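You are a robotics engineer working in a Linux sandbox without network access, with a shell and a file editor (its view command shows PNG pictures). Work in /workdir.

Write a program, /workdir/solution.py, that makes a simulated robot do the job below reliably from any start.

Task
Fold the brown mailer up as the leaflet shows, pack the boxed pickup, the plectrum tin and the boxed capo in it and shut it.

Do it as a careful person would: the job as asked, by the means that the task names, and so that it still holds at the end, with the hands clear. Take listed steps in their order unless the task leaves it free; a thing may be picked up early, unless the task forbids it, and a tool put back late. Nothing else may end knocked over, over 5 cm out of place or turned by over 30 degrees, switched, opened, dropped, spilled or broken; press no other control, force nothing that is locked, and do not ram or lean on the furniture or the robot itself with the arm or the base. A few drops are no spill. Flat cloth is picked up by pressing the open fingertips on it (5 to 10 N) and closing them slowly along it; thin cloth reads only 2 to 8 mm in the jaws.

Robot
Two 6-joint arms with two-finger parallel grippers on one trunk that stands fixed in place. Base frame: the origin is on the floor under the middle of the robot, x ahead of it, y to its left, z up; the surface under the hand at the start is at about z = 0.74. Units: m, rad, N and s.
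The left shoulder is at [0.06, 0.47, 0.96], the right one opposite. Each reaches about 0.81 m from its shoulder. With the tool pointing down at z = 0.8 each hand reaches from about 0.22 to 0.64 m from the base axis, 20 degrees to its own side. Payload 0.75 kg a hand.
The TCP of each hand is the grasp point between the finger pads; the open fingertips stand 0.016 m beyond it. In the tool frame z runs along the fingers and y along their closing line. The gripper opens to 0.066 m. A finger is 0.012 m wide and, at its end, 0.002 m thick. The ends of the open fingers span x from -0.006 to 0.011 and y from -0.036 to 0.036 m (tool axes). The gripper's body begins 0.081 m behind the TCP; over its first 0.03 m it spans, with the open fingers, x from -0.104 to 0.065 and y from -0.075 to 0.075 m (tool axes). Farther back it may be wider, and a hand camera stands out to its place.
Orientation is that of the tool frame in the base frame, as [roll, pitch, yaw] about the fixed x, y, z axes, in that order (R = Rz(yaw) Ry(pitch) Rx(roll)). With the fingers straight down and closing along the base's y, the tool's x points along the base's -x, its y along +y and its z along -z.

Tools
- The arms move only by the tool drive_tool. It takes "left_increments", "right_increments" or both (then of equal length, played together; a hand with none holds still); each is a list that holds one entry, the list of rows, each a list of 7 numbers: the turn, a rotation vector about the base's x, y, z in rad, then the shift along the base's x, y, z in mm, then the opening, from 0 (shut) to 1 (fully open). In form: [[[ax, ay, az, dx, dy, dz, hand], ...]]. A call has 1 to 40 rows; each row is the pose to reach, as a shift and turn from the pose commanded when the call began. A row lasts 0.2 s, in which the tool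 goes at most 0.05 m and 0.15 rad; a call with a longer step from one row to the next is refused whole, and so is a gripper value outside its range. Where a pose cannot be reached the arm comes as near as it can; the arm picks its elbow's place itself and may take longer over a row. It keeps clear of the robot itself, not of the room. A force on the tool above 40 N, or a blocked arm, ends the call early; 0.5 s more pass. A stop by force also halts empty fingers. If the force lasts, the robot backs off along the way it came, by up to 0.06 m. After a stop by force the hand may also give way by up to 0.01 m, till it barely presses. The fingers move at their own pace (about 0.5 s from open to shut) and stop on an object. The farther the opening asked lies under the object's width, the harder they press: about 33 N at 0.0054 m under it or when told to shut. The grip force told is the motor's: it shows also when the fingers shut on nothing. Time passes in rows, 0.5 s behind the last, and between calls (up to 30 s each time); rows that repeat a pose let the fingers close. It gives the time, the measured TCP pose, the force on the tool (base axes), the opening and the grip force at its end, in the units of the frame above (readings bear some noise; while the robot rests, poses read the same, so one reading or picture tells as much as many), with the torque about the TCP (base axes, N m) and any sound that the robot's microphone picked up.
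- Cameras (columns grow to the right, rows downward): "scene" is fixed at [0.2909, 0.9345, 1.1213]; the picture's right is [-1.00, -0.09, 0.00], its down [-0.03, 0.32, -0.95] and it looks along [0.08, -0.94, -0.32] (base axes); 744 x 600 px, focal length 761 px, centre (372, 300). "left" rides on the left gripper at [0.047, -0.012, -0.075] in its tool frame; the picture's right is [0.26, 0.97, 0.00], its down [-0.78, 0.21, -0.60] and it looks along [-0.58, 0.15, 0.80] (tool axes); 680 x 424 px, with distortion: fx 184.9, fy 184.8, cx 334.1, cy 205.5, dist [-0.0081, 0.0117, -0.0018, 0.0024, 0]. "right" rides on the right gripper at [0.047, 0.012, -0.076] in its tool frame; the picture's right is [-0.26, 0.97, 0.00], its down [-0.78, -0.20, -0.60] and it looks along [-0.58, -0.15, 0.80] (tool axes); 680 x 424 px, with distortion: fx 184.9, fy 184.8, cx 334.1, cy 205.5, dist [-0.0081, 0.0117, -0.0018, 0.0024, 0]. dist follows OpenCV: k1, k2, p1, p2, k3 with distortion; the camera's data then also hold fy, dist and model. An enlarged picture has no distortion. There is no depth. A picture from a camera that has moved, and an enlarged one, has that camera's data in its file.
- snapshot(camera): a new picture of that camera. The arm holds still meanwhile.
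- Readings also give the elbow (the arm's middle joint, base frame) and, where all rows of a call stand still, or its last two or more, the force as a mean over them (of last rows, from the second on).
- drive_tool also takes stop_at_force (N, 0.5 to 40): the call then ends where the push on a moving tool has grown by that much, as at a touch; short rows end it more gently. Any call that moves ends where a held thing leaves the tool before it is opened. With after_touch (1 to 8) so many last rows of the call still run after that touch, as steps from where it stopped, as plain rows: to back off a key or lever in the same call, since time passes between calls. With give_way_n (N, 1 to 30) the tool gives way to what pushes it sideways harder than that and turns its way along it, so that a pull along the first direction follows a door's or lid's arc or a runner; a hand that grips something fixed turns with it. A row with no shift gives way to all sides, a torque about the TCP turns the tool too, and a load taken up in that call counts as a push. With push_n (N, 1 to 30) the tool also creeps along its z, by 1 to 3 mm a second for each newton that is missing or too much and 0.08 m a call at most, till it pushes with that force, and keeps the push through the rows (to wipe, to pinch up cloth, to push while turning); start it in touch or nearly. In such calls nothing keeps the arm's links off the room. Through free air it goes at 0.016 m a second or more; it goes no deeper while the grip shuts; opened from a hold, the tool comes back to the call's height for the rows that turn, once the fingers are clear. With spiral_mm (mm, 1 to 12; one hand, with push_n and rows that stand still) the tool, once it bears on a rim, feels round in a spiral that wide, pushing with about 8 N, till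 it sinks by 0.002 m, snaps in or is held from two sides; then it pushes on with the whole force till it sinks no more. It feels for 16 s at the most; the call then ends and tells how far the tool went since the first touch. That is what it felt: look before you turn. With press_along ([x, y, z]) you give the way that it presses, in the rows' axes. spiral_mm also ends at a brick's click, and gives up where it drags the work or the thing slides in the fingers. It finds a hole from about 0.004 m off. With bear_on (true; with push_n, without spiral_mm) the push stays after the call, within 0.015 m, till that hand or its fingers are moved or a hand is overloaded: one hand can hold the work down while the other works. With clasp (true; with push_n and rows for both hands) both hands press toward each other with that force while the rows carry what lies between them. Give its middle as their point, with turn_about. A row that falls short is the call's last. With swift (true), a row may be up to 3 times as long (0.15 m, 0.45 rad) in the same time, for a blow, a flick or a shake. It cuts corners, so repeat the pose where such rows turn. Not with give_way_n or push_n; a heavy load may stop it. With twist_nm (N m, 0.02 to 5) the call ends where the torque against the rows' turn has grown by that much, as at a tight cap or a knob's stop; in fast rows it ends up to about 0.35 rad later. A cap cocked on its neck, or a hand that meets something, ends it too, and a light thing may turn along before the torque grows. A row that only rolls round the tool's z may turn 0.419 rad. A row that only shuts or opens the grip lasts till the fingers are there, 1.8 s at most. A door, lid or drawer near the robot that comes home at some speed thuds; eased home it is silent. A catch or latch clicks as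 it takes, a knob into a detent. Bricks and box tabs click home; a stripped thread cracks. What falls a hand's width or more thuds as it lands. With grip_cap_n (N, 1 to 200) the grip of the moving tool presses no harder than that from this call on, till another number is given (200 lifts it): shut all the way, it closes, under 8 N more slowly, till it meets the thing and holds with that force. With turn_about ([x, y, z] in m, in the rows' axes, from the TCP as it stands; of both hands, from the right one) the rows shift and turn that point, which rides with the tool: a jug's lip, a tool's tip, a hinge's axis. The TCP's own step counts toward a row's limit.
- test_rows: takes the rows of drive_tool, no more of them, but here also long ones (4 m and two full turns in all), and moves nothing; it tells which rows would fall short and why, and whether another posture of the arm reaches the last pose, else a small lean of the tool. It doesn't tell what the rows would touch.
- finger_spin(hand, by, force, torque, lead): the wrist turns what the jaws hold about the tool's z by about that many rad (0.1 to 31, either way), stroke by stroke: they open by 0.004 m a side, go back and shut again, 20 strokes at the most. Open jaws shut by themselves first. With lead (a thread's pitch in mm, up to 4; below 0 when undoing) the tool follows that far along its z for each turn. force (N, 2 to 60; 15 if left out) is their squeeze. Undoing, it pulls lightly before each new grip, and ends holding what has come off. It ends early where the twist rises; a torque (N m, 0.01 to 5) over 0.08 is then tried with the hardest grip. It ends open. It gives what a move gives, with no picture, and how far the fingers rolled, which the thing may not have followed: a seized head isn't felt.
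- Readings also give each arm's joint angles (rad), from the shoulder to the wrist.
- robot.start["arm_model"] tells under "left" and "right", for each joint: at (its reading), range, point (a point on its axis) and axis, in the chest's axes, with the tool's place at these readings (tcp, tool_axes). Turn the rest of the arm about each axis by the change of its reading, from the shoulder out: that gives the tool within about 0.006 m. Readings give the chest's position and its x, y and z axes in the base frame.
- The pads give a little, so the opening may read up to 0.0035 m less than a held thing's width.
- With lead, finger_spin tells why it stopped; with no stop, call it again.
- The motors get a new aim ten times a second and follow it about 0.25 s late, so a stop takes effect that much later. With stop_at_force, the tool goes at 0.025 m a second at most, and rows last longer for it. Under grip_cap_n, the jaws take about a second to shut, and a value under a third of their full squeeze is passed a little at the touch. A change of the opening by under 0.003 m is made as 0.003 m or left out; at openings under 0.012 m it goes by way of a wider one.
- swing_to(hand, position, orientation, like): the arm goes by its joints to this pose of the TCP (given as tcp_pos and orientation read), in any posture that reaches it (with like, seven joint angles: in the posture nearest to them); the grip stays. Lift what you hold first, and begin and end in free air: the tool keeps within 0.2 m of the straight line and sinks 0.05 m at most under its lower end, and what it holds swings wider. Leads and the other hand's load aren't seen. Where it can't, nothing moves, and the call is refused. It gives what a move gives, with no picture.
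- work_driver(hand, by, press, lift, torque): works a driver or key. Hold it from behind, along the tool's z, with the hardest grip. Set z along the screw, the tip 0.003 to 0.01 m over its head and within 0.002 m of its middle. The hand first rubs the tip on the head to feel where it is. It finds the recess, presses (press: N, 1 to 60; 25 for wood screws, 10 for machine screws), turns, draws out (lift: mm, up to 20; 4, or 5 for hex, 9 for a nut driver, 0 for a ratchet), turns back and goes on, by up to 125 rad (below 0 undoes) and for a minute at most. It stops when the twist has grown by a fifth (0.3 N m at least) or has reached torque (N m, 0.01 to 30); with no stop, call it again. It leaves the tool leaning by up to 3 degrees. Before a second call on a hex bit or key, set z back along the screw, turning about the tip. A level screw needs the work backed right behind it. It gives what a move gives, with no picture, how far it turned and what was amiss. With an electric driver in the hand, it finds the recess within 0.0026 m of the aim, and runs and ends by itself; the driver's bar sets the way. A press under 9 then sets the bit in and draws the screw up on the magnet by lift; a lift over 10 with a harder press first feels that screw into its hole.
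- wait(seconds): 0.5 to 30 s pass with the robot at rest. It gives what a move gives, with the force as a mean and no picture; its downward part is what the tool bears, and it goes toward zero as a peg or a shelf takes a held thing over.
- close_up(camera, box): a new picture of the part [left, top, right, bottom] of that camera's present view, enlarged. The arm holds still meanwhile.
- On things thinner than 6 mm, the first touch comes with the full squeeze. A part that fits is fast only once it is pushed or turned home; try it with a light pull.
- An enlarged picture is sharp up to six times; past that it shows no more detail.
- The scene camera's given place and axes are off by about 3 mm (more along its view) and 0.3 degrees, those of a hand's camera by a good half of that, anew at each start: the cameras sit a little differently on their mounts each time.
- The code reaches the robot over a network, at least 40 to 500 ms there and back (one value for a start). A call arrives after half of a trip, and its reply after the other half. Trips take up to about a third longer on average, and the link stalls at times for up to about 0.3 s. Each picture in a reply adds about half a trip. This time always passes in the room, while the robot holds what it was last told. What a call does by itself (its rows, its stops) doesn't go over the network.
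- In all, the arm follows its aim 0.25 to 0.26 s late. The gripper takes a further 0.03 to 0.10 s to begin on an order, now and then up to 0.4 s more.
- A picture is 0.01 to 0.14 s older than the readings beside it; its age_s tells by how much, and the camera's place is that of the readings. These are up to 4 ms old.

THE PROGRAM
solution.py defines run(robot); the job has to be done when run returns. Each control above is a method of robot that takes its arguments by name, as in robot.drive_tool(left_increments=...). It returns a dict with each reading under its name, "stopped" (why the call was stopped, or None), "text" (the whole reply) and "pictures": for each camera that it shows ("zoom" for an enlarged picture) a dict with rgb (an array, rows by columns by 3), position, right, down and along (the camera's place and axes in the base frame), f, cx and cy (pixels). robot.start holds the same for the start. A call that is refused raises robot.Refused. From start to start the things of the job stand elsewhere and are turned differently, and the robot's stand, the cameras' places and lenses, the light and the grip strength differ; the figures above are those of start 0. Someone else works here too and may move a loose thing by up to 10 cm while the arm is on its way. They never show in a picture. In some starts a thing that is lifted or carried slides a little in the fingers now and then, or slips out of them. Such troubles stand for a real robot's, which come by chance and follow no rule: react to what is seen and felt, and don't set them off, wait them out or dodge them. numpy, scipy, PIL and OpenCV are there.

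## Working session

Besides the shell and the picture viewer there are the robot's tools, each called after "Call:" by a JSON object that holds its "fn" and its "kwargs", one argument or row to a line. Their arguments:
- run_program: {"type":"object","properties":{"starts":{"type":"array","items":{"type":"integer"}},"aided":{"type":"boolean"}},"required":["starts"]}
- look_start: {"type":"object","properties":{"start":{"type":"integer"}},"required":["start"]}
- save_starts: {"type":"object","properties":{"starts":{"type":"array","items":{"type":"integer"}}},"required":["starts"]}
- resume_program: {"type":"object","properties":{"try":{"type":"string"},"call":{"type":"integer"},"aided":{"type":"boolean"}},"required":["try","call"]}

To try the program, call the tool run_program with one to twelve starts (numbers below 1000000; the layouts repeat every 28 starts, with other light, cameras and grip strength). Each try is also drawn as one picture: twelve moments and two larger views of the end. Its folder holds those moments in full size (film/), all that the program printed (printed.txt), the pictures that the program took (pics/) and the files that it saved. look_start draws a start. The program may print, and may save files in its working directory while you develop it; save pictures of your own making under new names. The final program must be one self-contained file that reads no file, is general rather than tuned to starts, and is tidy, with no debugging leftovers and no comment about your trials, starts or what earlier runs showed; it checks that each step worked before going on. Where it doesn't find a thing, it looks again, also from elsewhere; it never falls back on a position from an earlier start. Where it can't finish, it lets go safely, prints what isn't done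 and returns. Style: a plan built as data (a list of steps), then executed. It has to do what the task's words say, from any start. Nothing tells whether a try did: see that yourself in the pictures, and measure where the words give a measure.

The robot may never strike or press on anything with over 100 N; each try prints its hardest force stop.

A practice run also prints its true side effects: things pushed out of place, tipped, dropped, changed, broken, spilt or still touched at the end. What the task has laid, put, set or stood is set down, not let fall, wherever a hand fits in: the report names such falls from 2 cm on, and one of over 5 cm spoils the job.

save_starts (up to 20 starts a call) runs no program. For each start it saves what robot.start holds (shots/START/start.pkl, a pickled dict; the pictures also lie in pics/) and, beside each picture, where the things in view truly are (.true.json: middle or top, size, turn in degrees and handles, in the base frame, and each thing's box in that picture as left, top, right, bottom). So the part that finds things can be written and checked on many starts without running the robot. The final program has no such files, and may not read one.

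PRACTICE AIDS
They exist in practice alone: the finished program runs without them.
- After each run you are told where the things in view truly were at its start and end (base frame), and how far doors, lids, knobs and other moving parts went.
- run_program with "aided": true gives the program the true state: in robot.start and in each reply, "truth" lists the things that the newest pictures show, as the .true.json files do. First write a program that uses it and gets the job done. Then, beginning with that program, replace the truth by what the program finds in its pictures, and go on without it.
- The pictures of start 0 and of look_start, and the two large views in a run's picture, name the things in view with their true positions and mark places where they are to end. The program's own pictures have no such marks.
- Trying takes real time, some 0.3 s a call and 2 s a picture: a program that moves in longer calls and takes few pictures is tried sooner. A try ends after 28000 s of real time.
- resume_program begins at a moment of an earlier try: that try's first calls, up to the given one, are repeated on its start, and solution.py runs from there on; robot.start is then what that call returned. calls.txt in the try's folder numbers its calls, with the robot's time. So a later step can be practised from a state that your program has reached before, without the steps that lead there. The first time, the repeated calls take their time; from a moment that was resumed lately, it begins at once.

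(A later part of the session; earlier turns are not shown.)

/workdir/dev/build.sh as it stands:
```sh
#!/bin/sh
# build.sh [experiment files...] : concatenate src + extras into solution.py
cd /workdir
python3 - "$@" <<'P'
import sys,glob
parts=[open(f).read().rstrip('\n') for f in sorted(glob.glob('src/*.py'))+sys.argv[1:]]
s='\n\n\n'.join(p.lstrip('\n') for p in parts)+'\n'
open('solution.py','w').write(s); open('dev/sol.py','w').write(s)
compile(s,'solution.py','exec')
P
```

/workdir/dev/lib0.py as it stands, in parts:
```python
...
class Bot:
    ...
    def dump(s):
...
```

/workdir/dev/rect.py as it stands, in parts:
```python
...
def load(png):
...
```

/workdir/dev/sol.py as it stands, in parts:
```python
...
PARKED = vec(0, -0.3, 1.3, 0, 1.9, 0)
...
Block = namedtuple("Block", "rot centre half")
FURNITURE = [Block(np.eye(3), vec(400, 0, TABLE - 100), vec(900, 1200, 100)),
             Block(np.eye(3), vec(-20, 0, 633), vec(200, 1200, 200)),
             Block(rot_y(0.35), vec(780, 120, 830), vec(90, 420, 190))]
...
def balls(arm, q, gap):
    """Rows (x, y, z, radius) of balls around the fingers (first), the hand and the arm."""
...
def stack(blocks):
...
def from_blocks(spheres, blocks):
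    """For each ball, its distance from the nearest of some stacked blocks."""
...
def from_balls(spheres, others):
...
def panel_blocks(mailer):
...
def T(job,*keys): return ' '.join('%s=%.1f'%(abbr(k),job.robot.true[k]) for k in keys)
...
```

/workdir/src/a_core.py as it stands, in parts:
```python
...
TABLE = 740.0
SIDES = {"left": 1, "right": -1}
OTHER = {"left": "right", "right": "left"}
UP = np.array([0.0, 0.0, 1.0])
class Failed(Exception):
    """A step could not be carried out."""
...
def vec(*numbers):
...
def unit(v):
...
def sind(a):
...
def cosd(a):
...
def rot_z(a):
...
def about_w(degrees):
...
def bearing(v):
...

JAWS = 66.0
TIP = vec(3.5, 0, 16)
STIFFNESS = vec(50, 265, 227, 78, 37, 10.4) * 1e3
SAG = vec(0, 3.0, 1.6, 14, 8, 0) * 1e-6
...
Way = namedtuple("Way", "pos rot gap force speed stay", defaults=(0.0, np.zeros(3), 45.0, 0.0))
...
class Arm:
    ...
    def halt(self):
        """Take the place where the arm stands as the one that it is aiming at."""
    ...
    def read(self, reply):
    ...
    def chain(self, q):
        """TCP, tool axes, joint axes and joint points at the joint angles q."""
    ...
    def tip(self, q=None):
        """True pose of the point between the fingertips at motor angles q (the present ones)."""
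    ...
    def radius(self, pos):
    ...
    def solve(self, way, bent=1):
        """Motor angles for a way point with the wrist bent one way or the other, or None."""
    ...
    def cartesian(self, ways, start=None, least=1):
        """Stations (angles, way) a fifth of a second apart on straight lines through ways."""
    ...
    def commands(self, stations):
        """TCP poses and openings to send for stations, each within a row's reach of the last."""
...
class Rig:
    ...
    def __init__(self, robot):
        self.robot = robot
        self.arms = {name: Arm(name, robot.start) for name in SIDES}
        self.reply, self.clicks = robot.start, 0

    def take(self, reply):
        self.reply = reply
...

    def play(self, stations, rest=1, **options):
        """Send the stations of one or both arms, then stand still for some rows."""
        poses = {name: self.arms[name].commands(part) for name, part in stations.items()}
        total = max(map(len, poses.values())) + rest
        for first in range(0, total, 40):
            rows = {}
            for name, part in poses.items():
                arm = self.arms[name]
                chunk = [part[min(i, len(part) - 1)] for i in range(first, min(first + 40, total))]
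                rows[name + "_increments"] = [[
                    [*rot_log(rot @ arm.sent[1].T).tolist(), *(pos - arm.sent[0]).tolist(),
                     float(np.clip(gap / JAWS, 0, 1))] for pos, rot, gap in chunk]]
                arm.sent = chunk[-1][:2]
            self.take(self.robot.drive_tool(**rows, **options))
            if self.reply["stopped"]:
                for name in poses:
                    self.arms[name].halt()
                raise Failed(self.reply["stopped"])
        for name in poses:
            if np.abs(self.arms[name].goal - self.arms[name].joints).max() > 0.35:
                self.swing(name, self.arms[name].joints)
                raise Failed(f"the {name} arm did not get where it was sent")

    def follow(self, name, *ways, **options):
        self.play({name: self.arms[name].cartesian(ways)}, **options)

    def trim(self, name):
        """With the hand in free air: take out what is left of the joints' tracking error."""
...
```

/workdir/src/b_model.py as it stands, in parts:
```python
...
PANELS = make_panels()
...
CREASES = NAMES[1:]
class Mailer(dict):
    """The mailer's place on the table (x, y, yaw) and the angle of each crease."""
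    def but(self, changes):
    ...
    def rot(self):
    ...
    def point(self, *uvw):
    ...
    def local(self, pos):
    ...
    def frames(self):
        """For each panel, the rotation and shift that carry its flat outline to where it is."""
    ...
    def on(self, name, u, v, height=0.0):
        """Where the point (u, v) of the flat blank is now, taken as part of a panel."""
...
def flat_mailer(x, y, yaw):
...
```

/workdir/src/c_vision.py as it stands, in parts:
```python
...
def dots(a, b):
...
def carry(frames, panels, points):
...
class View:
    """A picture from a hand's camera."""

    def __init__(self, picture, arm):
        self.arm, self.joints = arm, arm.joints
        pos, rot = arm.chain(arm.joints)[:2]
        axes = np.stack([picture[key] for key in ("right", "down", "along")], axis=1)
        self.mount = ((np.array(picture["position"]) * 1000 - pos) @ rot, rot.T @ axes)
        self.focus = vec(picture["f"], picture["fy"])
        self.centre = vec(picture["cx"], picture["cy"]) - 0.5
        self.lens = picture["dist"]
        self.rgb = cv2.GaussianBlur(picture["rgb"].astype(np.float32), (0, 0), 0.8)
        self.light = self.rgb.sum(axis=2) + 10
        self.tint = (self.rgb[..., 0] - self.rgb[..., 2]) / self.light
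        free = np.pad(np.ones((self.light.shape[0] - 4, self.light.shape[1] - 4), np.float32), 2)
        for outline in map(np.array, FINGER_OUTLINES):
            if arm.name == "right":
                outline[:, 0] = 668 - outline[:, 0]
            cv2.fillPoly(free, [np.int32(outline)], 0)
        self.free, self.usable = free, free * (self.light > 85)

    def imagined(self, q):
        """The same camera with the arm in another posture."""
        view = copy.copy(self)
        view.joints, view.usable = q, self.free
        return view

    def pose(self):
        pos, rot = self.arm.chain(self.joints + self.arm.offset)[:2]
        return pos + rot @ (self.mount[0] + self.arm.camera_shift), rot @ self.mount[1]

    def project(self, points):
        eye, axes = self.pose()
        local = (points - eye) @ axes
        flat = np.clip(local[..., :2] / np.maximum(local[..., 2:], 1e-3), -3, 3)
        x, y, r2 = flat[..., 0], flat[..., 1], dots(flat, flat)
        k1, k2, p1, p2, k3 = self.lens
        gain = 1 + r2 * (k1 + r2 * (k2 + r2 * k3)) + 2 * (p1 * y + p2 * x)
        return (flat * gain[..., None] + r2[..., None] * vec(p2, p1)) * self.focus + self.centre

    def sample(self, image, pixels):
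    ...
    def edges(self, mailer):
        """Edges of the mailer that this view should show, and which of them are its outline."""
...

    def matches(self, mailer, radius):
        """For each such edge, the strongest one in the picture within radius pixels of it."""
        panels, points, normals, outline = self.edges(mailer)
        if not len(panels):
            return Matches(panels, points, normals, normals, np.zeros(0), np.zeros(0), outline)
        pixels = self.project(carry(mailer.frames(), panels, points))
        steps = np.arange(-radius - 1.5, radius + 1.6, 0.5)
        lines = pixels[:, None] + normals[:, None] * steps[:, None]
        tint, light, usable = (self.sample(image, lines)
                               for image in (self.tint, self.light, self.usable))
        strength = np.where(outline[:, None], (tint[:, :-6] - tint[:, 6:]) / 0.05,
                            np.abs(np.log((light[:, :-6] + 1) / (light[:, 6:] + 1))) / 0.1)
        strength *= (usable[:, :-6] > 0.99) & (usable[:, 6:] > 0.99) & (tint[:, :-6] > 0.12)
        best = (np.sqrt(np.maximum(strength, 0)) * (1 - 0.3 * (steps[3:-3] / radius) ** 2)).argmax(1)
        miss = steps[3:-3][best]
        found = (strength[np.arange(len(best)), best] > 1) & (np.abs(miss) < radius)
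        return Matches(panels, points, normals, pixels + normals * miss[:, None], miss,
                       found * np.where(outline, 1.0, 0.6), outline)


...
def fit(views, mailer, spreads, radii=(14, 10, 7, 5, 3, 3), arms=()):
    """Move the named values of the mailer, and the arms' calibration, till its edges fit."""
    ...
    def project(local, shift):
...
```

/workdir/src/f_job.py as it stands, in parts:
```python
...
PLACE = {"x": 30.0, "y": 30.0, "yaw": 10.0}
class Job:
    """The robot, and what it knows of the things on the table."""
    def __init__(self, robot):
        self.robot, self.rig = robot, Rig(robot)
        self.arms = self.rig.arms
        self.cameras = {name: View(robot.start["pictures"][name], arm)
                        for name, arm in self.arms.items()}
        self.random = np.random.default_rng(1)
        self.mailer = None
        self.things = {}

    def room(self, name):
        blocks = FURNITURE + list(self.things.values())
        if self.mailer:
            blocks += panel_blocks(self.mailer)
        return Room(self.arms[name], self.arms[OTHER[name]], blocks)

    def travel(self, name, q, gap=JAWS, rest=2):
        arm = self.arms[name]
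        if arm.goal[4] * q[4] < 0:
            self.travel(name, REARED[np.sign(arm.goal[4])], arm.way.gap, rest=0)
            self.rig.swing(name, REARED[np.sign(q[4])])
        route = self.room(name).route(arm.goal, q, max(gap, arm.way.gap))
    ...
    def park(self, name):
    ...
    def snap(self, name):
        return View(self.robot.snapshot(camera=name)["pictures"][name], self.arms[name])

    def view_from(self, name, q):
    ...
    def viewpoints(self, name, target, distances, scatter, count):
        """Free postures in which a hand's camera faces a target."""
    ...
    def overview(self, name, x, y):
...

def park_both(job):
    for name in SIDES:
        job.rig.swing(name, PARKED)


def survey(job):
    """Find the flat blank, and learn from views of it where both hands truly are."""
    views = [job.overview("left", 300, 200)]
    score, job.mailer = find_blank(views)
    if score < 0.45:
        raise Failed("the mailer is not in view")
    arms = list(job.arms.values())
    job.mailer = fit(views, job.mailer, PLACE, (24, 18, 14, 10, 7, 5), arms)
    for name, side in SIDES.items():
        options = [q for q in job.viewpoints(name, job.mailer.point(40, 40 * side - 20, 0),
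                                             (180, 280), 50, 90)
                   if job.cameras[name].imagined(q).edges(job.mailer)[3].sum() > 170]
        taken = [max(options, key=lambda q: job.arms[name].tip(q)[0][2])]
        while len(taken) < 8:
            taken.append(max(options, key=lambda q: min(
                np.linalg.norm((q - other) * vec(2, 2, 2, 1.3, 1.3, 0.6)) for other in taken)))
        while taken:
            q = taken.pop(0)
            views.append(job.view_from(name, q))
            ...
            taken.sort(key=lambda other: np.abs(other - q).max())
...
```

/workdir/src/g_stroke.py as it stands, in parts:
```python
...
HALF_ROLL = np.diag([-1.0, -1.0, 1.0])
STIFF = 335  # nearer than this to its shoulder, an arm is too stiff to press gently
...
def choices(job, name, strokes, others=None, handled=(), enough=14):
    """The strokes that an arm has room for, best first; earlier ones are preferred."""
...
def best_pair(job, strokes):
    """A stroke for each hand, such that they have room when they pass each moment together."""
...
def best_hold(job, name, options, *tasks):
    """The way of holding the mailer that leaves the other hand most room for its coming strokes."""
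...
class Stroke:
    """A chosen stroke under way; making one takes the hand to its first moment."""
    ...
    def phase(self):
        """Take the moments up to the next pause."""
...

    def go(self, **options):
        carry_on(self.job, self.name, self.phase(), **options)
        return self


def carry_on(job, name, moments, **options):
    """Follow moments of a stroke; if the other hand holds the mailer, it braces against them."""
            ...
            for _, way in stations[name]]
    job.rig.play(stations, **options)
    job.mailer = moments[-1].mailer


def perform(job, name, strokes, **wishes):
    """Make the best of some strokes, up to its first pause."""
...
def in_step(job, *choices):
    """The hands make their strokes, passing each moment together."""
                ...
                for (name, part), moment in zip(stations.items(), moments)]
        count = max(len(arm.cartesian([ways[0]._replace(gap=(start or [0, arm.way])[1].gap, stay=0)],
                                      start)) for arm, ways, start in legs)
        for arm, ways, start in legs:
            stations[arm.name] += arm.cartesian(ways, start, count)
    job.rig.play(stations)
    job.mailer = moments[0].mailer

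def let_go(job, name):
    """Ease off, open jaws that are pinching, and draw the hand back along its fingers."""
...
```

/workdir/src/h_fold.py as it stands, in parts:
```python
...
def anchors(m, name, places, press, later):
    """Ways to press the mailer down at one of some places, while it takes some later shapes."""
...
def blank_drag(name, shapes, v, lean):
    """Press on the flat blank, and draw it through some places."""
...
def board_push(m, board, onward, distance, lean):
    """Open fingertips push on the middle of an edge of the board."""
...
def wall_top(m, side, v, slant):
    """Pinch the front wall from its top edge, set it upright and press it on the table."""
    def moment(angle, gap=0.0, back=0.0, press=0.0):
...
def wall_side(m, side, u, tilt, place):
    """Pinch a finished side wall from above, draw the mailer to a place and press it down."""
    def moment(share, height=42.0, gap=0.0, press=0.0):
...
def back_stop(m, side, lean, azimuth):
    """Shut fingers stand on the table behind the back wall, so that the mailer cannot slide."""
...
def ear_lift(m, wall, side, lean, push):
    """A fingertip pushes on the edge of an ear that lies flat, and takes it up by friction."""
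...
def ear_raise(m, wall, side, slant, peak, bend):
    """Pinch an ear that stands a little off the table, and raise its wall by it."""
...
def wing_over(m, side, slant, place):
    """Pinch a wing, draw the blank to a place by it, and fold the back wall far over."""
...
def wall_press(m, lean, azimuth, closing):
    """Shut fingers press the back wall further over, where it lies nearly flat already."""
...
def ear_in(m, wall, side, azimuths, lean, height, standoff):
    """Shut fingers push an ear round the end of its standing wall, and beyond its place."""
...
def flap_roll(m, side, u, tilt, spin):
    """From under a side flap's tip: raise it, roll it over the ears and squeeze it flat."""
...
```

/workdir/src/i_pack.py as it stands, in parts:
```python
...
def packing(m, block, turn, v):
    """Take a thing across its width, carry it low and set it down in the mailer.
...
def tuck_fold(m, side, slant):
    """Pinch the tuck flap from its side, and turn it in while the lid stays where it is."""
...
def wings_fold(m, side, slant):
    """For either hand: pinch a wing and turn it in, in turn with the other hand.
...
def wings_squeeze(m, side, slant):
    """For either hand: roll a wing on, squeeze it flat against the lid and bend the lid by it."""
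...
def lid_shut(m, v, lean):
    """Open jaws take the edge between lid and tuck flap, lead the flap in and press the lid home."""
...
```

```bash
cd /workdir; python3 - <<'P'
s=open('src/g_stroke.py').read()
a=s.index('        count = max(len(arm.cartesian([ways[0]'); b=s.index('        for arm, ways, start in legs:')
s=s[:a]+'        count = max(len(arm.cartesian(ways, start)) for arm, ways, start in legs)\n'+s[b:]
s=s.replace('''    def go(self, **options):
        carry_on(self.job, self.name, self.phase(), **options)''','''    def go(self):
        carry_on(self.job, self.name, self.phase())''').replace('def carry_on(job, name, moments, **options):','def carry_on(job, name, moments):').replace('job.rig.play(stations, **options)','job.rig.play(stations)')
open('src/g_stroke.py','w').write(s)
s=open('src/a_core.py').read()
s=s.replace('''        self.reply, self.clicks = robot.start, 0
''','''        self.reply, self.clicks = robot.start, 0
        self.cap, self.caps = FULL_GRIP, dict.fromkeys(SIDES, FULL_GRIP)
''').replace('JAWS = 66.0\n','JAWS = 66.0\nFULL_GRIP = 200\n')
s=s.replace('def play(self, stations, rest=1, **options):','def play(self, stations, rest=1):')
s=s.replace('''            rows = {}
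            for name, part in poses.items():
                arm = self.arms[name]
''','''            rows = {}
            for name, part in poses.items():
                arm = self.arms[name]
                if self.caps[name] != self.cap:
                    rows["grip_cap_n"] = self.caps[name] = self.cap
''').replace('self.robot.drive_tool(**rows, **options)','self.robot.drive_tool(**rows)')
s=s.replace('''    def follow(self, name, *ways, **options):
        self.play({name: self.arms[name].cartesian(ways)}, **options)''','''    def follow(self, name, *ways, rest=1):
        self.play({name: self.arms[name].cartesian(ways)}, rest)''')
open('src/a_core.py','w').write(s)

s=open('src/c_vision.py').read()
s=s.replace('''    def __init__(self, picture, arm):''','''    def __init__(self, picture, arm, hidden=()):''')
s=s.replace('''        self.free, self.usable = free, free * (self.light > 85)

    def imagined(self, q):
        """The same camera with the arm in another posture."""
        view = copy.copy(self)
        view.joints, view.usable = q, self.free
        return view
''','''        self.free, self.usable = free, free * (self.light > 85)
        self.hide(hidden)

    def imagined(self, q, hidden=()):
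        """The same camera with the arm in another posture."""
        view = copy.copy(self)
        view.joints, view.usable = q, self.free.copy()
        view.hide(hidden)
        return view

    def hide(self, spheres):
        """Leave out what some balls (rows of x, y, z, radius) cover of the picture."""
        eye, axes = self.pose()
        turns = np.arange(0, 360, 30)[:, None]
        for *centre, radius in spheres:
            sight = centre - eye
            if sight @ axes[:, 2] > radius:
                across = unit(np.cross(sight, axes[:, 0]))
                rim = across * cosd(turns) + np.cross(unit(sight), across) * sind(turns)
                cv2.fillPoly(self.usable, [np.int32(self.project(centre + rim * (radius + 4)))], 0)
''')
open('src/c_vision.py','w').write(s)

s=open('src/f_job.py').read()
s=s.replace('''        self.things = {}

''','''        self.things = {}
        self.holding = dict.fromkeys(SIDES)
        self.board_home = None
        self.locked, self.packed = set(), set()

    def standing(self, name):
        arm = self.arms[name]
        return balls(arm, arm.goal, arm.way.gap)

    def parked(self, name):
        return balls(self.arms[name], PARKED, JAWS)

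''',1)
s=s.replace('''        return View(self.robot.snapshot(camera=name)["pictures"][name], self.arms[name])
''','''        other = self.arms[OTHER[name]]
        return View(self.robot.snapshot(camera=name)["pictures"][name], self.arms[name],
                    balls(other, other.joints, other.gap))
''')
s=s.replace('''def park_both(job):
    for name in SIDES:
        job.rig.swing(name, PARKED)


''','''    def glances(self, creases, count):
        """Postures of the free hands that together tell most about the mailer and some creases."""
        m, options = self.mailer, []
        target = np.mean([m.point(0, 0, 30)] + [m.on(name, *PANELS[name].outline.mean(axis=0))
                                                for name in creases], axis=0)
        wanted = {"x": 1.0, "y": 1.0, "yaw": 0.5, **dict.fromkeys(creases, 1.0)}
        for name in SIDES:
            hidden = self.standing(OTHER[name]) if self.holding[OTHER[name]] else ()
            for q in [] if self.holding[name] else self.viewpoints(name, target, (190, 320), 30, 24):
                options.append((name, q, self.cameras[name].imagined(q, hidden).tells(m, wanted)))
        chosen, known = [], np.eye(len(wanted)) / 200
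        while options and len(chosen) < count:
            name, q, told = options.pop(int(np.argmin(
                [np.trace(np.linalg.inv(known + told)) for _, _, told in options])))
            options = [option for option in options
                       if option[0] != name or np.abs(option[1] - q).max() > 0.5]
            chosen.append((name, q))
            known = known + told
        return chosen

    def look_round(self, glances):
        """Views from some postures, by one hand after the other; both end parked."""
        views = []
        for name in sorted(SIDES, key=lambda name: -np.abs(self.arms[name].goal - PARKED).max()):
            if not self.holding[name]:
                views += [self.view_from(name, q) for hand, q in glances if hand == name]
                self.park(name)
        return views

    def inspect(self, *creases):
        """Look at the mailer, to learn its place and the angles of some creases."""
        self.mailer = self.interpret(self.look_round(self.glances(creases, 3)), creases)

    def confirm(self, name):
        pass


''').replace('\n\n\n    def glances','\n\n    def glances')
s=s.replace('''    views = [job.overview("left", 300, 200)]''','''    for name in SIDES:
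        job.rig.swing(name, PARKED)
    views = [job.overview("left", 300, 200)]''')
open('src/f_job.py','w').write(s)

s=open('src/c_vision.py').read()
s=s.replace('''    def matches(self, mailer, radius):''','''    def tells(self, mailer, steps):
        """How much this view would tell about some of the mailer's values, in units of steps."""
        panels, points, normals, outline = self.edges(mailer)
        pixels = self.project(carry(mailer.frames(), panels, points))
        slopes = np.array([dots(self.project(carry(
            mailer.but({key: mailer[key] + step}).frames(), panels, points)) - pixels, normals)
            for key, step in steps.items()])
        return slopes * np.where(outline, 1.0, 0.3) @ slopes.T / 8

    def matches(self, mailer, radius):''')
open('src/c_vision.py','w').write(s)
P
cat > src/k_plan.py <<'E'
# ------------------------------------------------------------------ the steps of the job

# Places (x, y, yaw) for the mailer at which both arms have room for a stage of the work.
CREASING_PLACE = (315, 100, 0)
FOLDING_PLACE = (400, 100, 0)
PACKING_PLACE = (370, -35, 0)
SHUTTING_PLACE = (370, 100, 0)
BOARD_LINE = -150  # the work needs the table to the left of this y
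SLOTS = {"pickup": -50, "tin": 50, "capo": 0}


def within(job, limits):
    return all(low <= job.mailer[name] <= high for name, (low, high) in limits.items())


def corners(block):
    return block.centre + (block.half * list(itertools.product((1, -1), repeat=3))) @ block.rot.T


def push_board(job, onward, distance):
    board = job.things["board"]
    perform(job, "right", [board_push(job.mailer, board, onward, distance, lean)
                           for lean in (0, 8, -8, -20, -35)], handled=job.things)
    job.things = {name: block._replace(centre=block.centre + onward * distance)
                  for name, block in job.things.items()}
    job.find_goods()


def board_is_clear(job):
    return corners(job.things["board"])[:, 1].max() < BOARD_LINE


def clear_board(job):
    """Push the board to the right, square to one of its edges."""
    board, options = job.things["board"], []
    for onward in np.concatenate([board.rot.T[:2], -board.rot.T[:2]]):
        if onward[1] < -0.3:
            distance = (BOARD_LINE - 12 - corners(board)[:, 1].max()) / onward[1]
            x = corners(board)[:, 0] + onward[0] * distance
            options.append((distance + 3 * max(185 - x.min(), x.max() - 660, 0), distance, onward))
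    _, distance, onward = min(options, key=lambda option: option[0])
    push_board(job, onward, distance)


def board_is_home(job):
    return np.linalg.norm(job.things["board"].centre - job.board_home) < 25


def return_board(job):
    board = job.things["board"]
    way = (job.board_home - board.centre) @ board.rot
    axis = np.abs(way[:2]).argmax()
    push_board(job, board.rot[:, axis] * np.sign(way[axis]), abs(way[axis]))


def blank_is_square(job):
    return np.all(np.abs(np.subtract(job.mailer.place, CREASING_PLACE)) < (12, 12, 6))


def square_blank(job):
    """Press on the blank with both hands and slide it to where it is creased."""
    shapes = [job.mailer.moved(CREASING_PLACE, share) for share in np.linspace(0, 1, 5)]
    in_step(job, *best_pair(job, {name: [
        blank_drag(name, shapes, v, lean) for v in places for lean in (20, 8, 32, 45)
        if min(job.arms[name].radius(shape.point(0, v, 0)) for shape in shapes) > STIFF]
        for name, places in (("right", (-135, -205, -60)), ("left", (135, 60, 205, 0)))}))
    job.inspect()


def anchor(job, name, places, *tasks):
    """Press the mailer on the table while the other hand works on it."""
    shapes = [moment.mailer for strokes in tasks for moment in strokes[0][::-3]]
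    perform_hold(job, name, "table", anchors(job.mailer, name, places, 15, shapes), tasks)
    job.arms[name].sliding *= 0.3


def perform_hold(job, name, what, options, tasks):
    stroke = Stroke(job, best_hold(job, name, options, *tasks)).go()
    job.holding[name] = what
    return stroke


def raise_wall(job, wall):
    """Lift a wall by its left ear, and keep it up."""
    ear, (peak, slants, bends, places) = f"left {wall} ear", {
        "back": (80, (25, 32, 18), (20, 30), [(40, 0), (40, -30), (25, -30)]),
        "front": (65, (20, 30, 10), (35, 25), [(-45, 0), (-45, -30), (-45, 20)])}[wall]

    def lifts(push):
        return [ear_lift(job.mailer, wall, "left", lean, push) for lean in (0, 10, -10)]

    def raises(m):
        return [ear_raise(m, wall, "left", slant, peak, bend) for slant in slants for bend in bends]

    def ear_is_up():
        return job.mailer.on(ear, *PANELS[ear].outline.mean(axis=0))[2] > TABLE + 7

    anchor(job, "right", places, lifts(8), raises(job.mailer.but({ear: 22})))
    for push in (8, 10, 6.5):
        if not ear_is_up():
            perform(job, "left", lifts(push))
            job.inspect(ear)
    if not ear_is_up():
        raise Failed(f"the {ear} stayed on the table")
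    perform(job, "left", raises(job.mailer))
    job.holding["left"] = "ear"
    let_go(job, "right")
    job.inspect(wall, ear)
    if job.mailer[wall] < peak - 25:
        raise Failed(f"the {wall} wall did not come up")


def fold_back_wall(job):
    """Fold the back wall so far over that it springs back to upright."""
    if job.mailer["back"] < 35:
        raise_wall(job, "back")
    over = perform(job, "right", [wing_over(job.mailer, "right", slant, (*FOLDING_PLACE[:2], yaw))
                                  for yaw in (0, 6) for slant in (20, 30, 10)])
    job.holding["right"] = "wing"
    let_go(job, "left")
    over.go()
    press = perform(job, "left", [wall_press(job.mailer, lean, azimuth, closing) for lean in (15, 30)
                                  for azimuth in (90, 135) for closing in (0, 90)])
    for stroke in (over, press, over, press):
        stroke.go()
    job.park("left")
    over.go()
    job.holding["right"] = None
    job.mailer = job.mailer.but({"left back ear": -25, "right back ear": -25})
    job.inspect("back", "left back ear", "right back ear")


def fold_back_ear(job, side):
    strokes = [ear_in(job.mailer, "back", side, azimuths, lean, height, 6)
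               for lean, height in ((50, 12), (56, 18))
               for azimuths in ((100, 120), (85, 120), (115, 125), (115, 135), (100, 135))]
    anchor(job, OTHER[side], [(-25, -20 * SIDES[side]), (-25, -50 * SIDES[side])], strokes)
    perform(job, side, strokes)
    let_go(job, OTHER[side])
    job.inspect("left back ear", "right back ear")


def front_ears(m, side):
    return [ear_in(m.but({"front": 90}), "front", side, (azimuth, azimuth), lean, 40, 10)
            for lean in (12, 25) for azimuth in (90, 135, 180, 45)]


def flaps(m, side):
    return [flap_roll(m.but({"front": 90}), side, u, tilt, spin)
            for u, tilt in ((-5, 5), (-10, 10)) for spin in (0, 180, -180)]


def hold_front(job, name, *tasks):
    """Have a hand hold the front wall upright; tasks make the strokes that the other is to do."""
    if job.holding[name] == "front wall":
        return
    if job.mailer["front"] < 42:
        raise_wall(job, "front")
        hold_front(job, "right", front_ears)
        return hold_front(job, name, *tasks)
    stroke = perform_hold(job, name, "front wall",
                          [wall_top(job.mailer, name, v, slant)
                           for v in (30, 50, 65) for slant in (25, 35, 45, 15)],
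                          [task(job.mailer, OTHER[name]) for task in tasks])
    let_go(job, OTHER[name])
    stroke.go()
    job.inspect("front", "left front ear", "right front ear")


def fold_front_ear(job, side):
    hold_front(job, OTHER[side], front_ears, *([flaps] if side == "right" else []))
    perform(job, side, front_ears(job.mailer, side))
    job.inspect(f"{side} front ear")


def hold_side(job, name, place, task):
    """Have a hand draw the mailer to a place by its side wall, and hold it there."""
    if job.holding[name] != "side wall":
        let_go(job, OTHER[name])
        stroke = perform_hold(job, name, "side wall",
                              [wall_side(job.mailer, name, u, tilt, place)
                               for u, tilt in ((-10, 25), (-20, 15), (0, 35), (-25, 25))],
                              [task(job.mailer.moved(place), OTHER[name])])
        job.rig.trim(name)
        stroke.go()
        job.inspect()


def heave(job, name, rise):
    """The hand that holds the mailer lifts it, or sets it down again."""
    way = job.arms[name].way._replace(force=np.zeros(3))
    moved = way._replace(pos=way.pos + UP * rise, stay=0.6)
    job.rig.follow(name, way._replace(stay=0.6), moved, moved._replace(force=UP * 8 * min(np.sign(rise), 0)))


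def seat_tabs(job, name, clicks):
    """Slide lightly shut jaws down a rolled wall, then press on its top till its tabs click."""
    arm, rig = job.arms[name], job.rig
    way = Way(arm.tip()[0], arm.way.rot)
    rig.cap = 8
    rig.follow(name, way._replace(stay=1.0),
               *(Way(way.pos - UP * depth, way.rot, 0.0, -UP * push, 12)
                 for depth, push in ((2, 12), (6, 19), (12, 22))), rest=3)
    way = Way(arm.tip()[0], way.rot, speed=25)
    rig.cap = FULL_GRIP
    rig.follow(name, way, way._replace(gap=18.0))
    top = Way(vec(*arm.tip()[0][:2], TABLE + 74), way.rot, speed=25)
    above = Way(top.pos + UP * 14, way.rot)
    rig.follow(name, above._replace(gap=18.0), above)
    rig.trim(name)
    for push in (17, 25):
        if rig.clicks < clicks + 2:
            rig.follow(name, top, top._replace(force=-UP * push), rest=3)
    top = top._replace(pos=top.pos - job.mailer.rot[:, 1] * SIDES[name])
    rig.follow(name, top, top._replace(force=-UP * 18, stay=0.8), top, above)


def roll_flap(job, side):
    """Roll a side flap over the ears; the other hand lifts the mailer to let a finger under it."""
    holder, clicks = OTHER[side], job.rig.clicks
    if side == "right":
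        hold_front(job, holder, flaps)
    else:
        hold_side(job, holder, PACKING_PLACE, flaps)
    stroke = perform(job, side, flaps(job.mailer, side))
    heave(job, holder, 51)
    stroke.go()
    heave(job, holder, -51)
    stroke.go()
    seat_tabs(job, side, clicks)
    if job.rig.clicks >= clicks + 2:
        job.locked.add(side)
        let_go(job, holder)
    job.inspect(*(f"{side} {name}" for name in ("outer", "top", "inner")))


def flap_is_locked(job, side):
    return side in job.locked and within(job, {f"{side} outer": (80, 100)})


def pack(job, name):
    job.find_goods()
    block, arm = job.things[name], job.arms["right"]
    stroke = perform(job, "right", [packing(job.mailer, block, turn, SLOTS[name])
                                    for turn in (0, 180)], handled=[name])
    job.rig.cap = 12
    stroke.go()
    if abs(arm.gap - 2 * block.half[1]) > 5:
        raise Failed(f"the {name} is not in the jaws")
    del job.things[name]
    stroke.go()
    job.rig.trim("right")
    stroke.go()
    job.rig.cap = FULL_GRIP
    job.packed.add(name)
    job.inspect()


def tucks(m, side):
    return [tuck_fold(m, side, slant) for slant in (25, 35, 15)]


def fold_tuck(job):
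    hold_side(job, "left", SHUTTING_PLACE, tucks)
    perform(job, "right", tucks(job.mailer, "right"))
    let_go(job, "left")
    job.inspect("tuck", "lid")


def fold_wings(job):
    in_step(job, *best_pair(job, {side: [wings_fold(job.mailer, side, slant)
                                         for slant in (45, 55, 35)] for side in SIDES}))
    job.inspect("left wing", "right wing", "lid")


def squeeze_wings(job):
    in_step(job, *best_pair(job, {side: [wings_squeeze(job.mailer, side, slant)
                                         for slant in (30, 20, 40, 10)] for side in SIDES}))
    job.inspect("left wing", "right wing", "lid", "tuck")


def shut_lid(job):
    strokes = [lid_shut(job.mailer, v, lean) for v in (-55, -45) for lean in (0, -15, 15, -30)]
    perform_hold(job, "right", "table", [back_stop(job.mailer, "right", lean, azimuth)
                                         for lean in (42, 35) for azimuth in (72, 80)], [strokes])
    perform(job, "left", strokes)
    let_go(job, "right")
    job.inspect("lid", "tuck")


Step = namedtuple("Step", "title action check")


def make_plan():
    def step(title, action, check, *arguments):
        return Step(title, lambda job: action(job, *arguments), lambda job: check(job, *arguments))

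    def fold(title, action, limits, *arguments):
        return Step(title, lambda job: action(job, *arguments), lambda job: within(job, limits))

    def wings(low, high):
        return {f"{side} wing": (low, high) for side in SIDES}

    return [
        step("find the mailer", survey, lambda job: job.mailer is not None),
        step("find the goods", find_goods, lambda job: job.board_home is not None),
        step("push the board aside", clear_board, board_is_clear),
        step("lay the blank square", square_blank, blank_is_square),
        fold("fold the back wall up", fold_back_wall, {"back": (75, 100)}),
        *(fold(f"turn the {side} back ear in", fold_back_ear, {f"{side} back ear": (66, 120)}, side)
          for side in SIDES),
        *(fold(f"fold the front wall up and its {side} ear in", fold_front_ear,
               {f"{side} front ear": (66, 120)}, side) for side in SIDES),
        *(step(f"roll the {side} side wall over", roll_flap, flap_is_locked, side)
          for side in ("right", "left")),
        *(step(f"pack the {name}", pack, lambda job, name: name in job.packed, name)
          for name in SLOTS),
        fold("bend the tuck flap", fold_tuck, {"tuck": (42, 100)}),
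        fold("bend the wings", fold_wings, wings(40, 120)),
        fold("turn the wings in", squeeze_wings, {**wings(80, 120), "lid": (20, 100)}),
        fold("shut the lid", shut_lid, {"lid": (85, 100), "tuck": (80, 110)}),
        step("put the board back", return_board, board_is_home),
    ]


def find_goods(job):
    job.find_goods()
    job.board_home = job.things["board"].centre


def recover(job):
    """Let go of everything, get both hands clear, and look at the mailer afresh."""
    job.rig.cap = FULL_GRIP
    for name in sorted(SIDES, key=lambda name: bool(job.holding[name])):
        if np.abs(job.arms[name].goal - PARKED).max() > 0.01:
            job.holding[name] = job.holding[name] or "something"
        let_go(job, name)
        job.rig.swing(name, PARKED)
    if job.mailer:
        job.inspect(*CREASES)


def execute(job, plan):
    """Carry out the steps in turn; returns those that are not done."""
    for index, step in enumerate(plan):
        for _ in range(4):
            if step.check(job):
                break
            try:
                step.action(job)
            except Failed as trouble:
                print(f"{step.title}: {trouble}")
                recover(job)
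        if not step.check(job):
            return plan[index:]
    return []
E
cat > dev/hook.py <<'E'
import pickle, os, time, traceback
np.set_printoptions(precision=1, suppress=True, linewidth=200)
SHORT = {"front wall": "front", "back wall": "back", "lid": "lid", "tuck flap": "tuck"}
for _s in SIDES:
    SHORT.update({_s + " inner wall": _s + " inner", _s + " wall top": _s + " top", _s + " outer wall": _s + " outer",
                  _s + " front ear": _s + " front ear", _s + " back ear": _s + " back ear", _s + " lid wing": _s + " wing"})
GOODS_T = {'order board': 'board', 'boxed pickup': 'pickup', 'plectrum tin': 'tin', 'boxed capo': 'capo'}
def abbr(k): return ''.join(w[0] for w in k.split()).upper() if ' ' in k else k
def mstr(m, keys=None): return ' '.join('%s=%.0f' % (abbr(k), v) for k, v in m.items() if (k in keys if keys else abs(v) >= 1.5))
LOGF = None
def log(*a):
    global LOGF
    if DRY: return print(*a)
    LOGF = LOGF or open('log.txt', 'w'); print(*a, file=LOGF, flush=True)
class Proxy:
    def __init__(s, robot, n=0):
        s.r = robot; s.n = n; s.start = robot.start; s.Refused = robot.Refused; s.true = {}; s.items = {}; s.fresh = set(); s.t = 0; s.last = None; s.note(robot.start)
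    def note(s, r):
        s.t = r.get('time_s', s.t)
        for t in r.get('truth') or []:
            n = t['name']
            if n == 'brown mailer':
                s.true.update(x=t['centre'][0] * 1000, y=t['centre'][1] * 1000, yaw=(t['yaw'] + 270) % 360 - 180, z=t['centre'][2] * 1000 - 741, tilt=t['tilt']); s.fresh |= {'x', 'y', 'yaw', 'z', 'tilt'}
            elif 'now' in t:
                k = SHORT.get(n[13:], n); s.true[k] = t['now']; s.fresh.add(k)
            elif n in GOODS_T: s.items[GOODS_T[n]] = t; s.fresh.add(GOODS_T[n])
    def __getattr__(s, k):
        f = getattr(s.r, k)
        def g(**kw):
            s.n += 1; r = f(**kw)
            if r.get('pictures'): s.note(r); s.last = r['pictures']
            s.t = r.get('time_s', s.t)
            if r.get('stopped'): log('  STOP', s.n, r['stopped'])
            if r.get('heard'): log('  HEARD', s.n, r['heard'])
            return r
        return g
def arms_state(job): return {n: {k: (tuple(v) if k == 'way' else v) for k, v in a.__dict__.items()} for n, a in job.arms.items()}
def cp(job, label):
    if DRY: return print('== %s t=%.0f' % (label, job.robot.t))
    d = dict(arms=arms_state(job), mailer=job.mailer and dict(job.mailer), things={k: tuple(v) for k, v in job.things.items()}, true=job.robot.true, items=job.robot.items, pics=job.pics0,
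             rig={k: getattr(job.rig, k) for k in ('clicks', 'cap', 'caps')}, label=label,
             extra={k: v for k, v in job.__dict__.items() if k not in ('robot', 'rig', 'arms', 'cameras', 'mailer', 'things', 'pics0')})
    pickle.dump(d, open('cp_%d.pkl' % job.robot.n, 'wb')); log('== CP', job.robot.n, label, 't=%.0f' % job.robot.t)
def begin(robot):
    if not RESUME:
        job = Job(Proxy(robot)); job.label = None; job.pics0 = {k: v for k, v in robot.start.items() if k != 'truth'}
        for p in job.pics0['pictures'].values(): p.pop('truth', None)
        return job
    d = pickle.load(open('/workdir/runs/%s/cp_%d.pkl' % RESUME, 'rb'))
    p = Proxy(robot, RESUME[1]); p.start = d['pics']; p.true = d['true']; p.items = d['items']; job = Job(p); job.pics0 = d['pics']
    for n, a in job.arms.items(): a.__dict__.update({k: v for k, v in d['arms'][n].items() if k != 'limits'}); a.way = Way(*a.way)
    job.mailer = d['mailer'] and Mailer(d['mailer']); job.things = {k: Block(*v) for k, v in d['things'].items()}; job.__dict__.update(d['extra']); job.rig.__dict__.update(d.get('rig', {})); job.label = d.get('label')
    return job
def zoom(job, tag='', uvw=(0, 0, 60), size=460):
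    if DRY: return
    p = job.pics0['pictures']['scene']; d = job.mailer.point(*uvw) / 1000 - p['position']; z = d @ p['along']
    x = p['f'] * (d @ p['right']) / z + p['cx']; y = p['f'] * (d @ p['down']) / z + p['cy']; h = min(size / 2000 * p['f'] / z, 299)
    x = np.clip(x, h * 1.24, 744 - h * 1.24); y = np.clip(y, h, 600 - h); job.robot.fresh = set()
    job.robot.close_up(camera='scene', box=[int(x - h * 1.24), int(y - h), int(x + h * 1.24), int(y + h)])
    log(' ', job.robot.n, tag, 'T:', mstr({k: v for k, v in job.robot.true.items() if k in job.robot.fresh}))
def explain(job, name, stroke, bent=1, rolls=(0, 1)):
    arm = job.arms[name]
    for roll in [(np.eye(3), HALF_ROLL)[i] for i in rolls]:
        print(' roll')
        for way, mailer, _ in stroke:
            q = arm.solve(way._replace(rot=way.rot @ roll), bent)
            if q is None: print('   unreach', mailer.local(way.pos)); continue
            sp = balls(arm, q, way.gap); a = from_blocks(sp, stack(FURNITURE[1:] + list(job.things.values()))); b = from_blocks(sp, stack(FURNITURE[:1] + panel_blocks(mailer)))
            print('  ', mailer.local(way.pos).round(), np.round(q, 2).tolist(), 'around %.0f #%d card %.0f #%d' % (a.min(), a.argmin(), b[18:].min(), b[18:].argmin() + 18), 'other %.0f' % from_balls(sp, job.standing(OTHER[name])).min())
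def offline(run, call):
    global RESUME
    RESUME = (run, call)
    class R: start = {}; Refused = Exception
    return begin(R)
def desc(c):
    w, m, _ = c.stroke[min(2, len(c.stroke) - 1)]; z = -w.rot[:, 2] @ m.rot; y = w.rot[:, 1] @ m.rot
    return '%s %.0f at %s lean %.0f az %.0f close %.0f q345 %s' % (c.name, c.score, m.local(w.pos).round(), np.degrees(np.arccos(np.clip(z[2], -1, 1))), bearing(z), bearing(y), c.start[3:].round(1))
def sc(job, name, st, others=None): return ' '.join('%.0f%s' % (x.score, '+-'[int(x.start[4] < 0)]) for x in choices(job, name, [st], others, enough=99)) or '.'
_si = Stroke.__init__
def _sinit(self, job, c): log('   ', job.robot.n, desc(c)); _si(self, job, c)
Stroke.__init__ = _sinit
_snap = Job.snap
def _s(self, name):
    v = _snap(self, name); o = self.arms[OTHER[name]]; p = self.robot.last[name]
    v.raw = dict(name=name, joints=v.joints, hidden=balls(o, o.joints, o.gap), gap=self.arms[name].gap, n=self.robot.n,
                 picture={k: (cv2.imencode('.png', x)[1] if k == 'rgb' else x) for k, x in p.items() if k != 'truth'})
    return v
Job.snap = _s
def record(job, kind, views, focus, **more):
    d = dict(kind=kind, views=[v.raw for v in views], focus=focus, prior=dict(job.mailer), true=dict(job.robot.true), fresh=set(job.robot.fresh), items=dict(job.robot.items),
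             things={k: tuple(v) for k, v in job.things.items()}, holding=dict(job.holding), calib={n: (a.offset, a.camera_shift) for n, a in job.arms.items()}, gauge=getattr(job, 'gauge', None), **more)
    pickle.dump(d, open('obs_%04d.pkl' % job.robot.n, 'wb'))
_round = Job.look_round
def _lr(self, glances):
    self.robot.fresh = set(); return _round(self, glances)
Job.look_round = _lr
def true_interpret(job, views, creases):
    t, fresh = job.robot.true, job.robot.fresh; record(job, 'inspect', views, creases)
    m = job.mailer.but({k: t[k] for k in CREASES if k in fresh}).but({k: t[k] + job.gauge[k] for k in PLACE})
    f = fit(views, m, {'x': 4., 'y': 4., 'yaw': 1.5}, (6, 4, 3, 3))
    log('  look', job.robot.n, mstr(m, list(creases) + list(PLACE)), 'unseen', [abbr(k) for k in creases if k not in fresh], 'moved', np.subtract(m.place, job.mailer.place), 'fit', np.subtract(f.place, m.place), 'z %.0f' % t['z'])
    return f
def true_goods(job):
    if not hasattr(job, 'gauge'): job.gauge = {k: job.mailer[k] - job.robot.true[k] for k in PLACE}
    b = job.things.get('board'); target = b.centre if b else vec(380, -220, TABLE); job.robot.fresh = set()
    qs = job.viewpoints('right', target, (260, 320), 10, 30); qs.sort(key=lambda q: job.arms['right'].tip(q)[1][2, 2])
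    views = job.look_round([('right', q) for q in qs[:2]]); record(job, 'goods', views, ())
    g = vec(job.gauge['x'], job.gauge['y'], 0)
    job.things = {n: Block(rot_z(np.radians(t['yaw'])), np.array(t['centre']) * 1000 + g, np.array(t['size']) * 500) for n, t in job.robot.items.items() if n not in job.packed}
    log('  goods', job.robot.n, {n: (b.centre[:2].round().tolist(), round(bearing(b.rot[:, 0]))) for n, b in job.things.items()})
def true_confirm(job, name):
    if CONFIRM: job.robot.fresh = set(); record(job, 'confirm', [job.snap(name)], ())
DRY = False; CONFIRM = False
def aided():
    Job.interpret = true_interpret; Job.find_goods = true_goods; Job.confirm = true_confirm
def run_plan(job, last=None, first=None):
    plan = make_plan(); titles = [s.title for s in plan]
    i = titles.index(first) if first else titles.index(job.label) + 1 if job.label in titles else 0
    for step in plan[i:titles.index(last) + 1 if last else None]:
        n = [0]
        def counted(job, a=step.action): n[0] += 1; a(job)
        left = execute(job, [step._replace(action=counted)]); cp(job, step.title if not left else 'FAILED ' + step.title)
        if n[0] > 1 or left: print('*', step.title, 'x%d' % n[0], 'FAILED' if left else '')
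        if left: return
    print('DONE', mstr(job.robot.true))
def run(robot):
    job = begin(robot)
    try: experiment(job)
    except Exception: print(traceback.format_exc()[-700:])
def dry(job=None):
    "run the experiment without physics"
    global DRY, survey
    DRY = True; job = job or offline(*RESUME)
    def play(stations, rest=1, **o):
        job.robot.t += .2 * (max(len(job.arms[n].commands(p)) for n, p in stations.items()) + rest) + .8
        for n in stations: job.arms[n].joints = job.arms[n].goal
        job.rig.clicks += 2
        if 'right' in stations: job.arms['right'].gap = GAPS.get(job.robot.t * 0, 0)
    def swing(n, q): a = job.arms[n]; a.joints = a.goal = q; a.way = Way(*a.tip(q), a.way.gap); a.sent = a.chain(q)[:2]
    job.rig.play = play; job.rig.swing = swing; job.snap = lambda name: None; job.confirm = lambda name: None
    job.interpret = lambda views, creases: job.mailer; job.find_goods = lambda: None
    class Any(float):
        def __sub__(s, o): return 0.
    GAPS = {0: Any()}
    c0 = time.time()
    try: experiment(job)
    except Exception: print(traceback.format_exc()[-700:])
    print('cpu %.0f s, robot %.0f s' % (time.time() - c0, job.robot.t)); return job
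def fake(start):
    "a job for dry runs, from a saved start and its truth"
    global RESUME
    import json
    RESUME = None; st = pickle.load(open('/workdir/shots/%d/start.pkl' % start, 'rb'))
    st['truth'] = [t for c in ('scene', 'left', 'right') for t in json.load(open('/workdir/shots/%d/pics/000_%s.true.json' % (start, c)))['things']]
    class R: Refused = Exception
    R.start = st; job = begin(R); t = job.robot.true; job.mailer = flat_mailer(t['x'], t['y'], t['yaw'])
    job.things = {n: Block(rot_z(np.radians(t['yaw'])), np.array(t['centre']) * 1000, np.array(t['size']) * 500) for n, t in job.robot.items.items()}
    if 'board' not in job.things:
        P = np.array([b.centre for b in job.things.values()]); d = np.linalg.svd(P - P.mean(0))[2][0]
        job.things['board'] = Block(about_w(bearing(d) + 90), vec(*P.mean(0)[:2], 744), vec(65, 120, 4))
    for a in job.arms.values(): a.joints = PARKED; a.halt()
    return job
E
cat > dev/x.py <<'E'
RESUME = None
def experiment(job):
    aided(); run_plan(job)
E
cat > dev/dry.sh <<'E'
#!/bin/sh
# dry.sh [start]
cd /workdir; sh dev/build.sh dev/hook.py dev/x.py && cd dev && if [ -n "$1" ]; then python3 -c "import sol; sol.dry(sol.fake($1))"; else python3 -c "import sol; sol.dry()"; fi
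E
cat > dev/p.sh <<'E'
#!/bin/sh
# p.sh [run-prefix] [width]: the log of the last run(s)
cd /workdir/runs; for d in $(ls -d ${1:-$(ls | tail -1 | cut -c1-3)_}*); do echo "#### $d"; cat $d/log.txt $d/printed.txt | grep -v '^ *$' | cut -c1-${2:-170}; done
E
sh dev/dry.sh 22
```

```text
== find the mailer t=0
== find the goods t=0
    0 right 15 at [ -37. -269.    4.] lean 0 az 0 close -157 q345 [ 0.   1.2 -1.1]
== push the board aside t=17
    0 left 13 at [0. 0. 2.] lean 8 az 125 close 35 q345 [-0.   0.6  0.2]
    0 right 4 at [  -0. -205.    3.] lean 20 az -132 close 138 q345 [-0.   0.8  0. ]
== lay the blank square t=82
    0 right 15 at [40.  0.  5.] lean 30 az -142 close -52 q345 [-0.4  0.7 -2.4]
    0 left 14 at [ 82. 128.   4.] lean 12 az 31 close 90 q345 [-0.2  1.  -0.4]
    0 left 15 at [106. 109.  20.] lean 50 az 57 close 90 q345 [-0.8  1.3  0.4]
    0 right 15 at [  87. -118.  148.] lean 70 az -86 close 0 q345 [1.6 1.  1. ]
    0 left 15 at [-3. 15. 27.] lean 15 az 90 close -0 q345 [-0.3  0.8  1. ]
== fold the back wall up t=342
    0 right 15 at [-25. -20.   5.] lean 30 az -120 close 150 q345 [-0.   0.5  0. ]
    0 left 10 at [ 95. 127.  16.] lean 56 az 85 close -5 q345 [-1.1  1.2  2.3]
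== turn the left back ear in t=454
    0 left 10 at [-25.  20.   5.] lean 30 az 107 close 17 q345 [-0.9  0.3  1.4]
    0 right 4 at [  95. -127.   16.] lean 56 az -100 close 170 q345 [ 1.5  0.7 -2.1]
== turn the right back ear in t=558
    0 right 14 at [-45. -30.   5.] lean 30 az -69 close 21 q345 [0.6 0.9 1.8]
    0 left 15 at [-82. 128.   3.] lean 6 az 90 close 90 q345 [-0.1  0.6 -0.6]
    0 left 14 at [-106.  109.   19.] lean 48 az 117 close 90 q345 [-2.4  0.8  1.8]
    0 right 14 at [-78. -50.  36.] lean 35 az -132 close 180 q345 [-0.6  0.4  0. ]
    0 left 14 at [-53. 141.  41.] lean 12 az 135 close 45 q345 [-0.1  0.5  0.3]
== fold the front wall up and its left ear in t=818
    0 left 15 at [-62.  30.  40.] lean 35 az 90 close 180 q345 [-1.   0.6 -1.3]
    0 right 15 at [ -81. -137.   41.] lean 12 az -135 close 135 q345 [-0.1  0.7  0.3]
== fold the front wall up and its right ear in t=951
    0 right 14 at [  -5. -226.   18.] lean 44 az -95 close 95 q345 [ 1.4  0.7 -0.9]
== roll the right side wall over t=1077
    0 right 13 at [-10. -95.  42.] lean 25 az 180 close -90 q345 [-0.5  1.  -1.8]
    0 left 12 at [ -5. 226.  18.] lean 44 az 95 close 85 q345 [-1.4  0.7  1. ]
== roll the left side wall over t=1265
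pack the pickup: no room for the right hand
pack the pickup: no room for the right hand
pack the pickup: no room for the right hand
pack the pickup: no room for the right hand
== FAILED pack the pickup t=1401
* pack the pickup x4 FAILED
cpu 12 s, robot 1401 s
```

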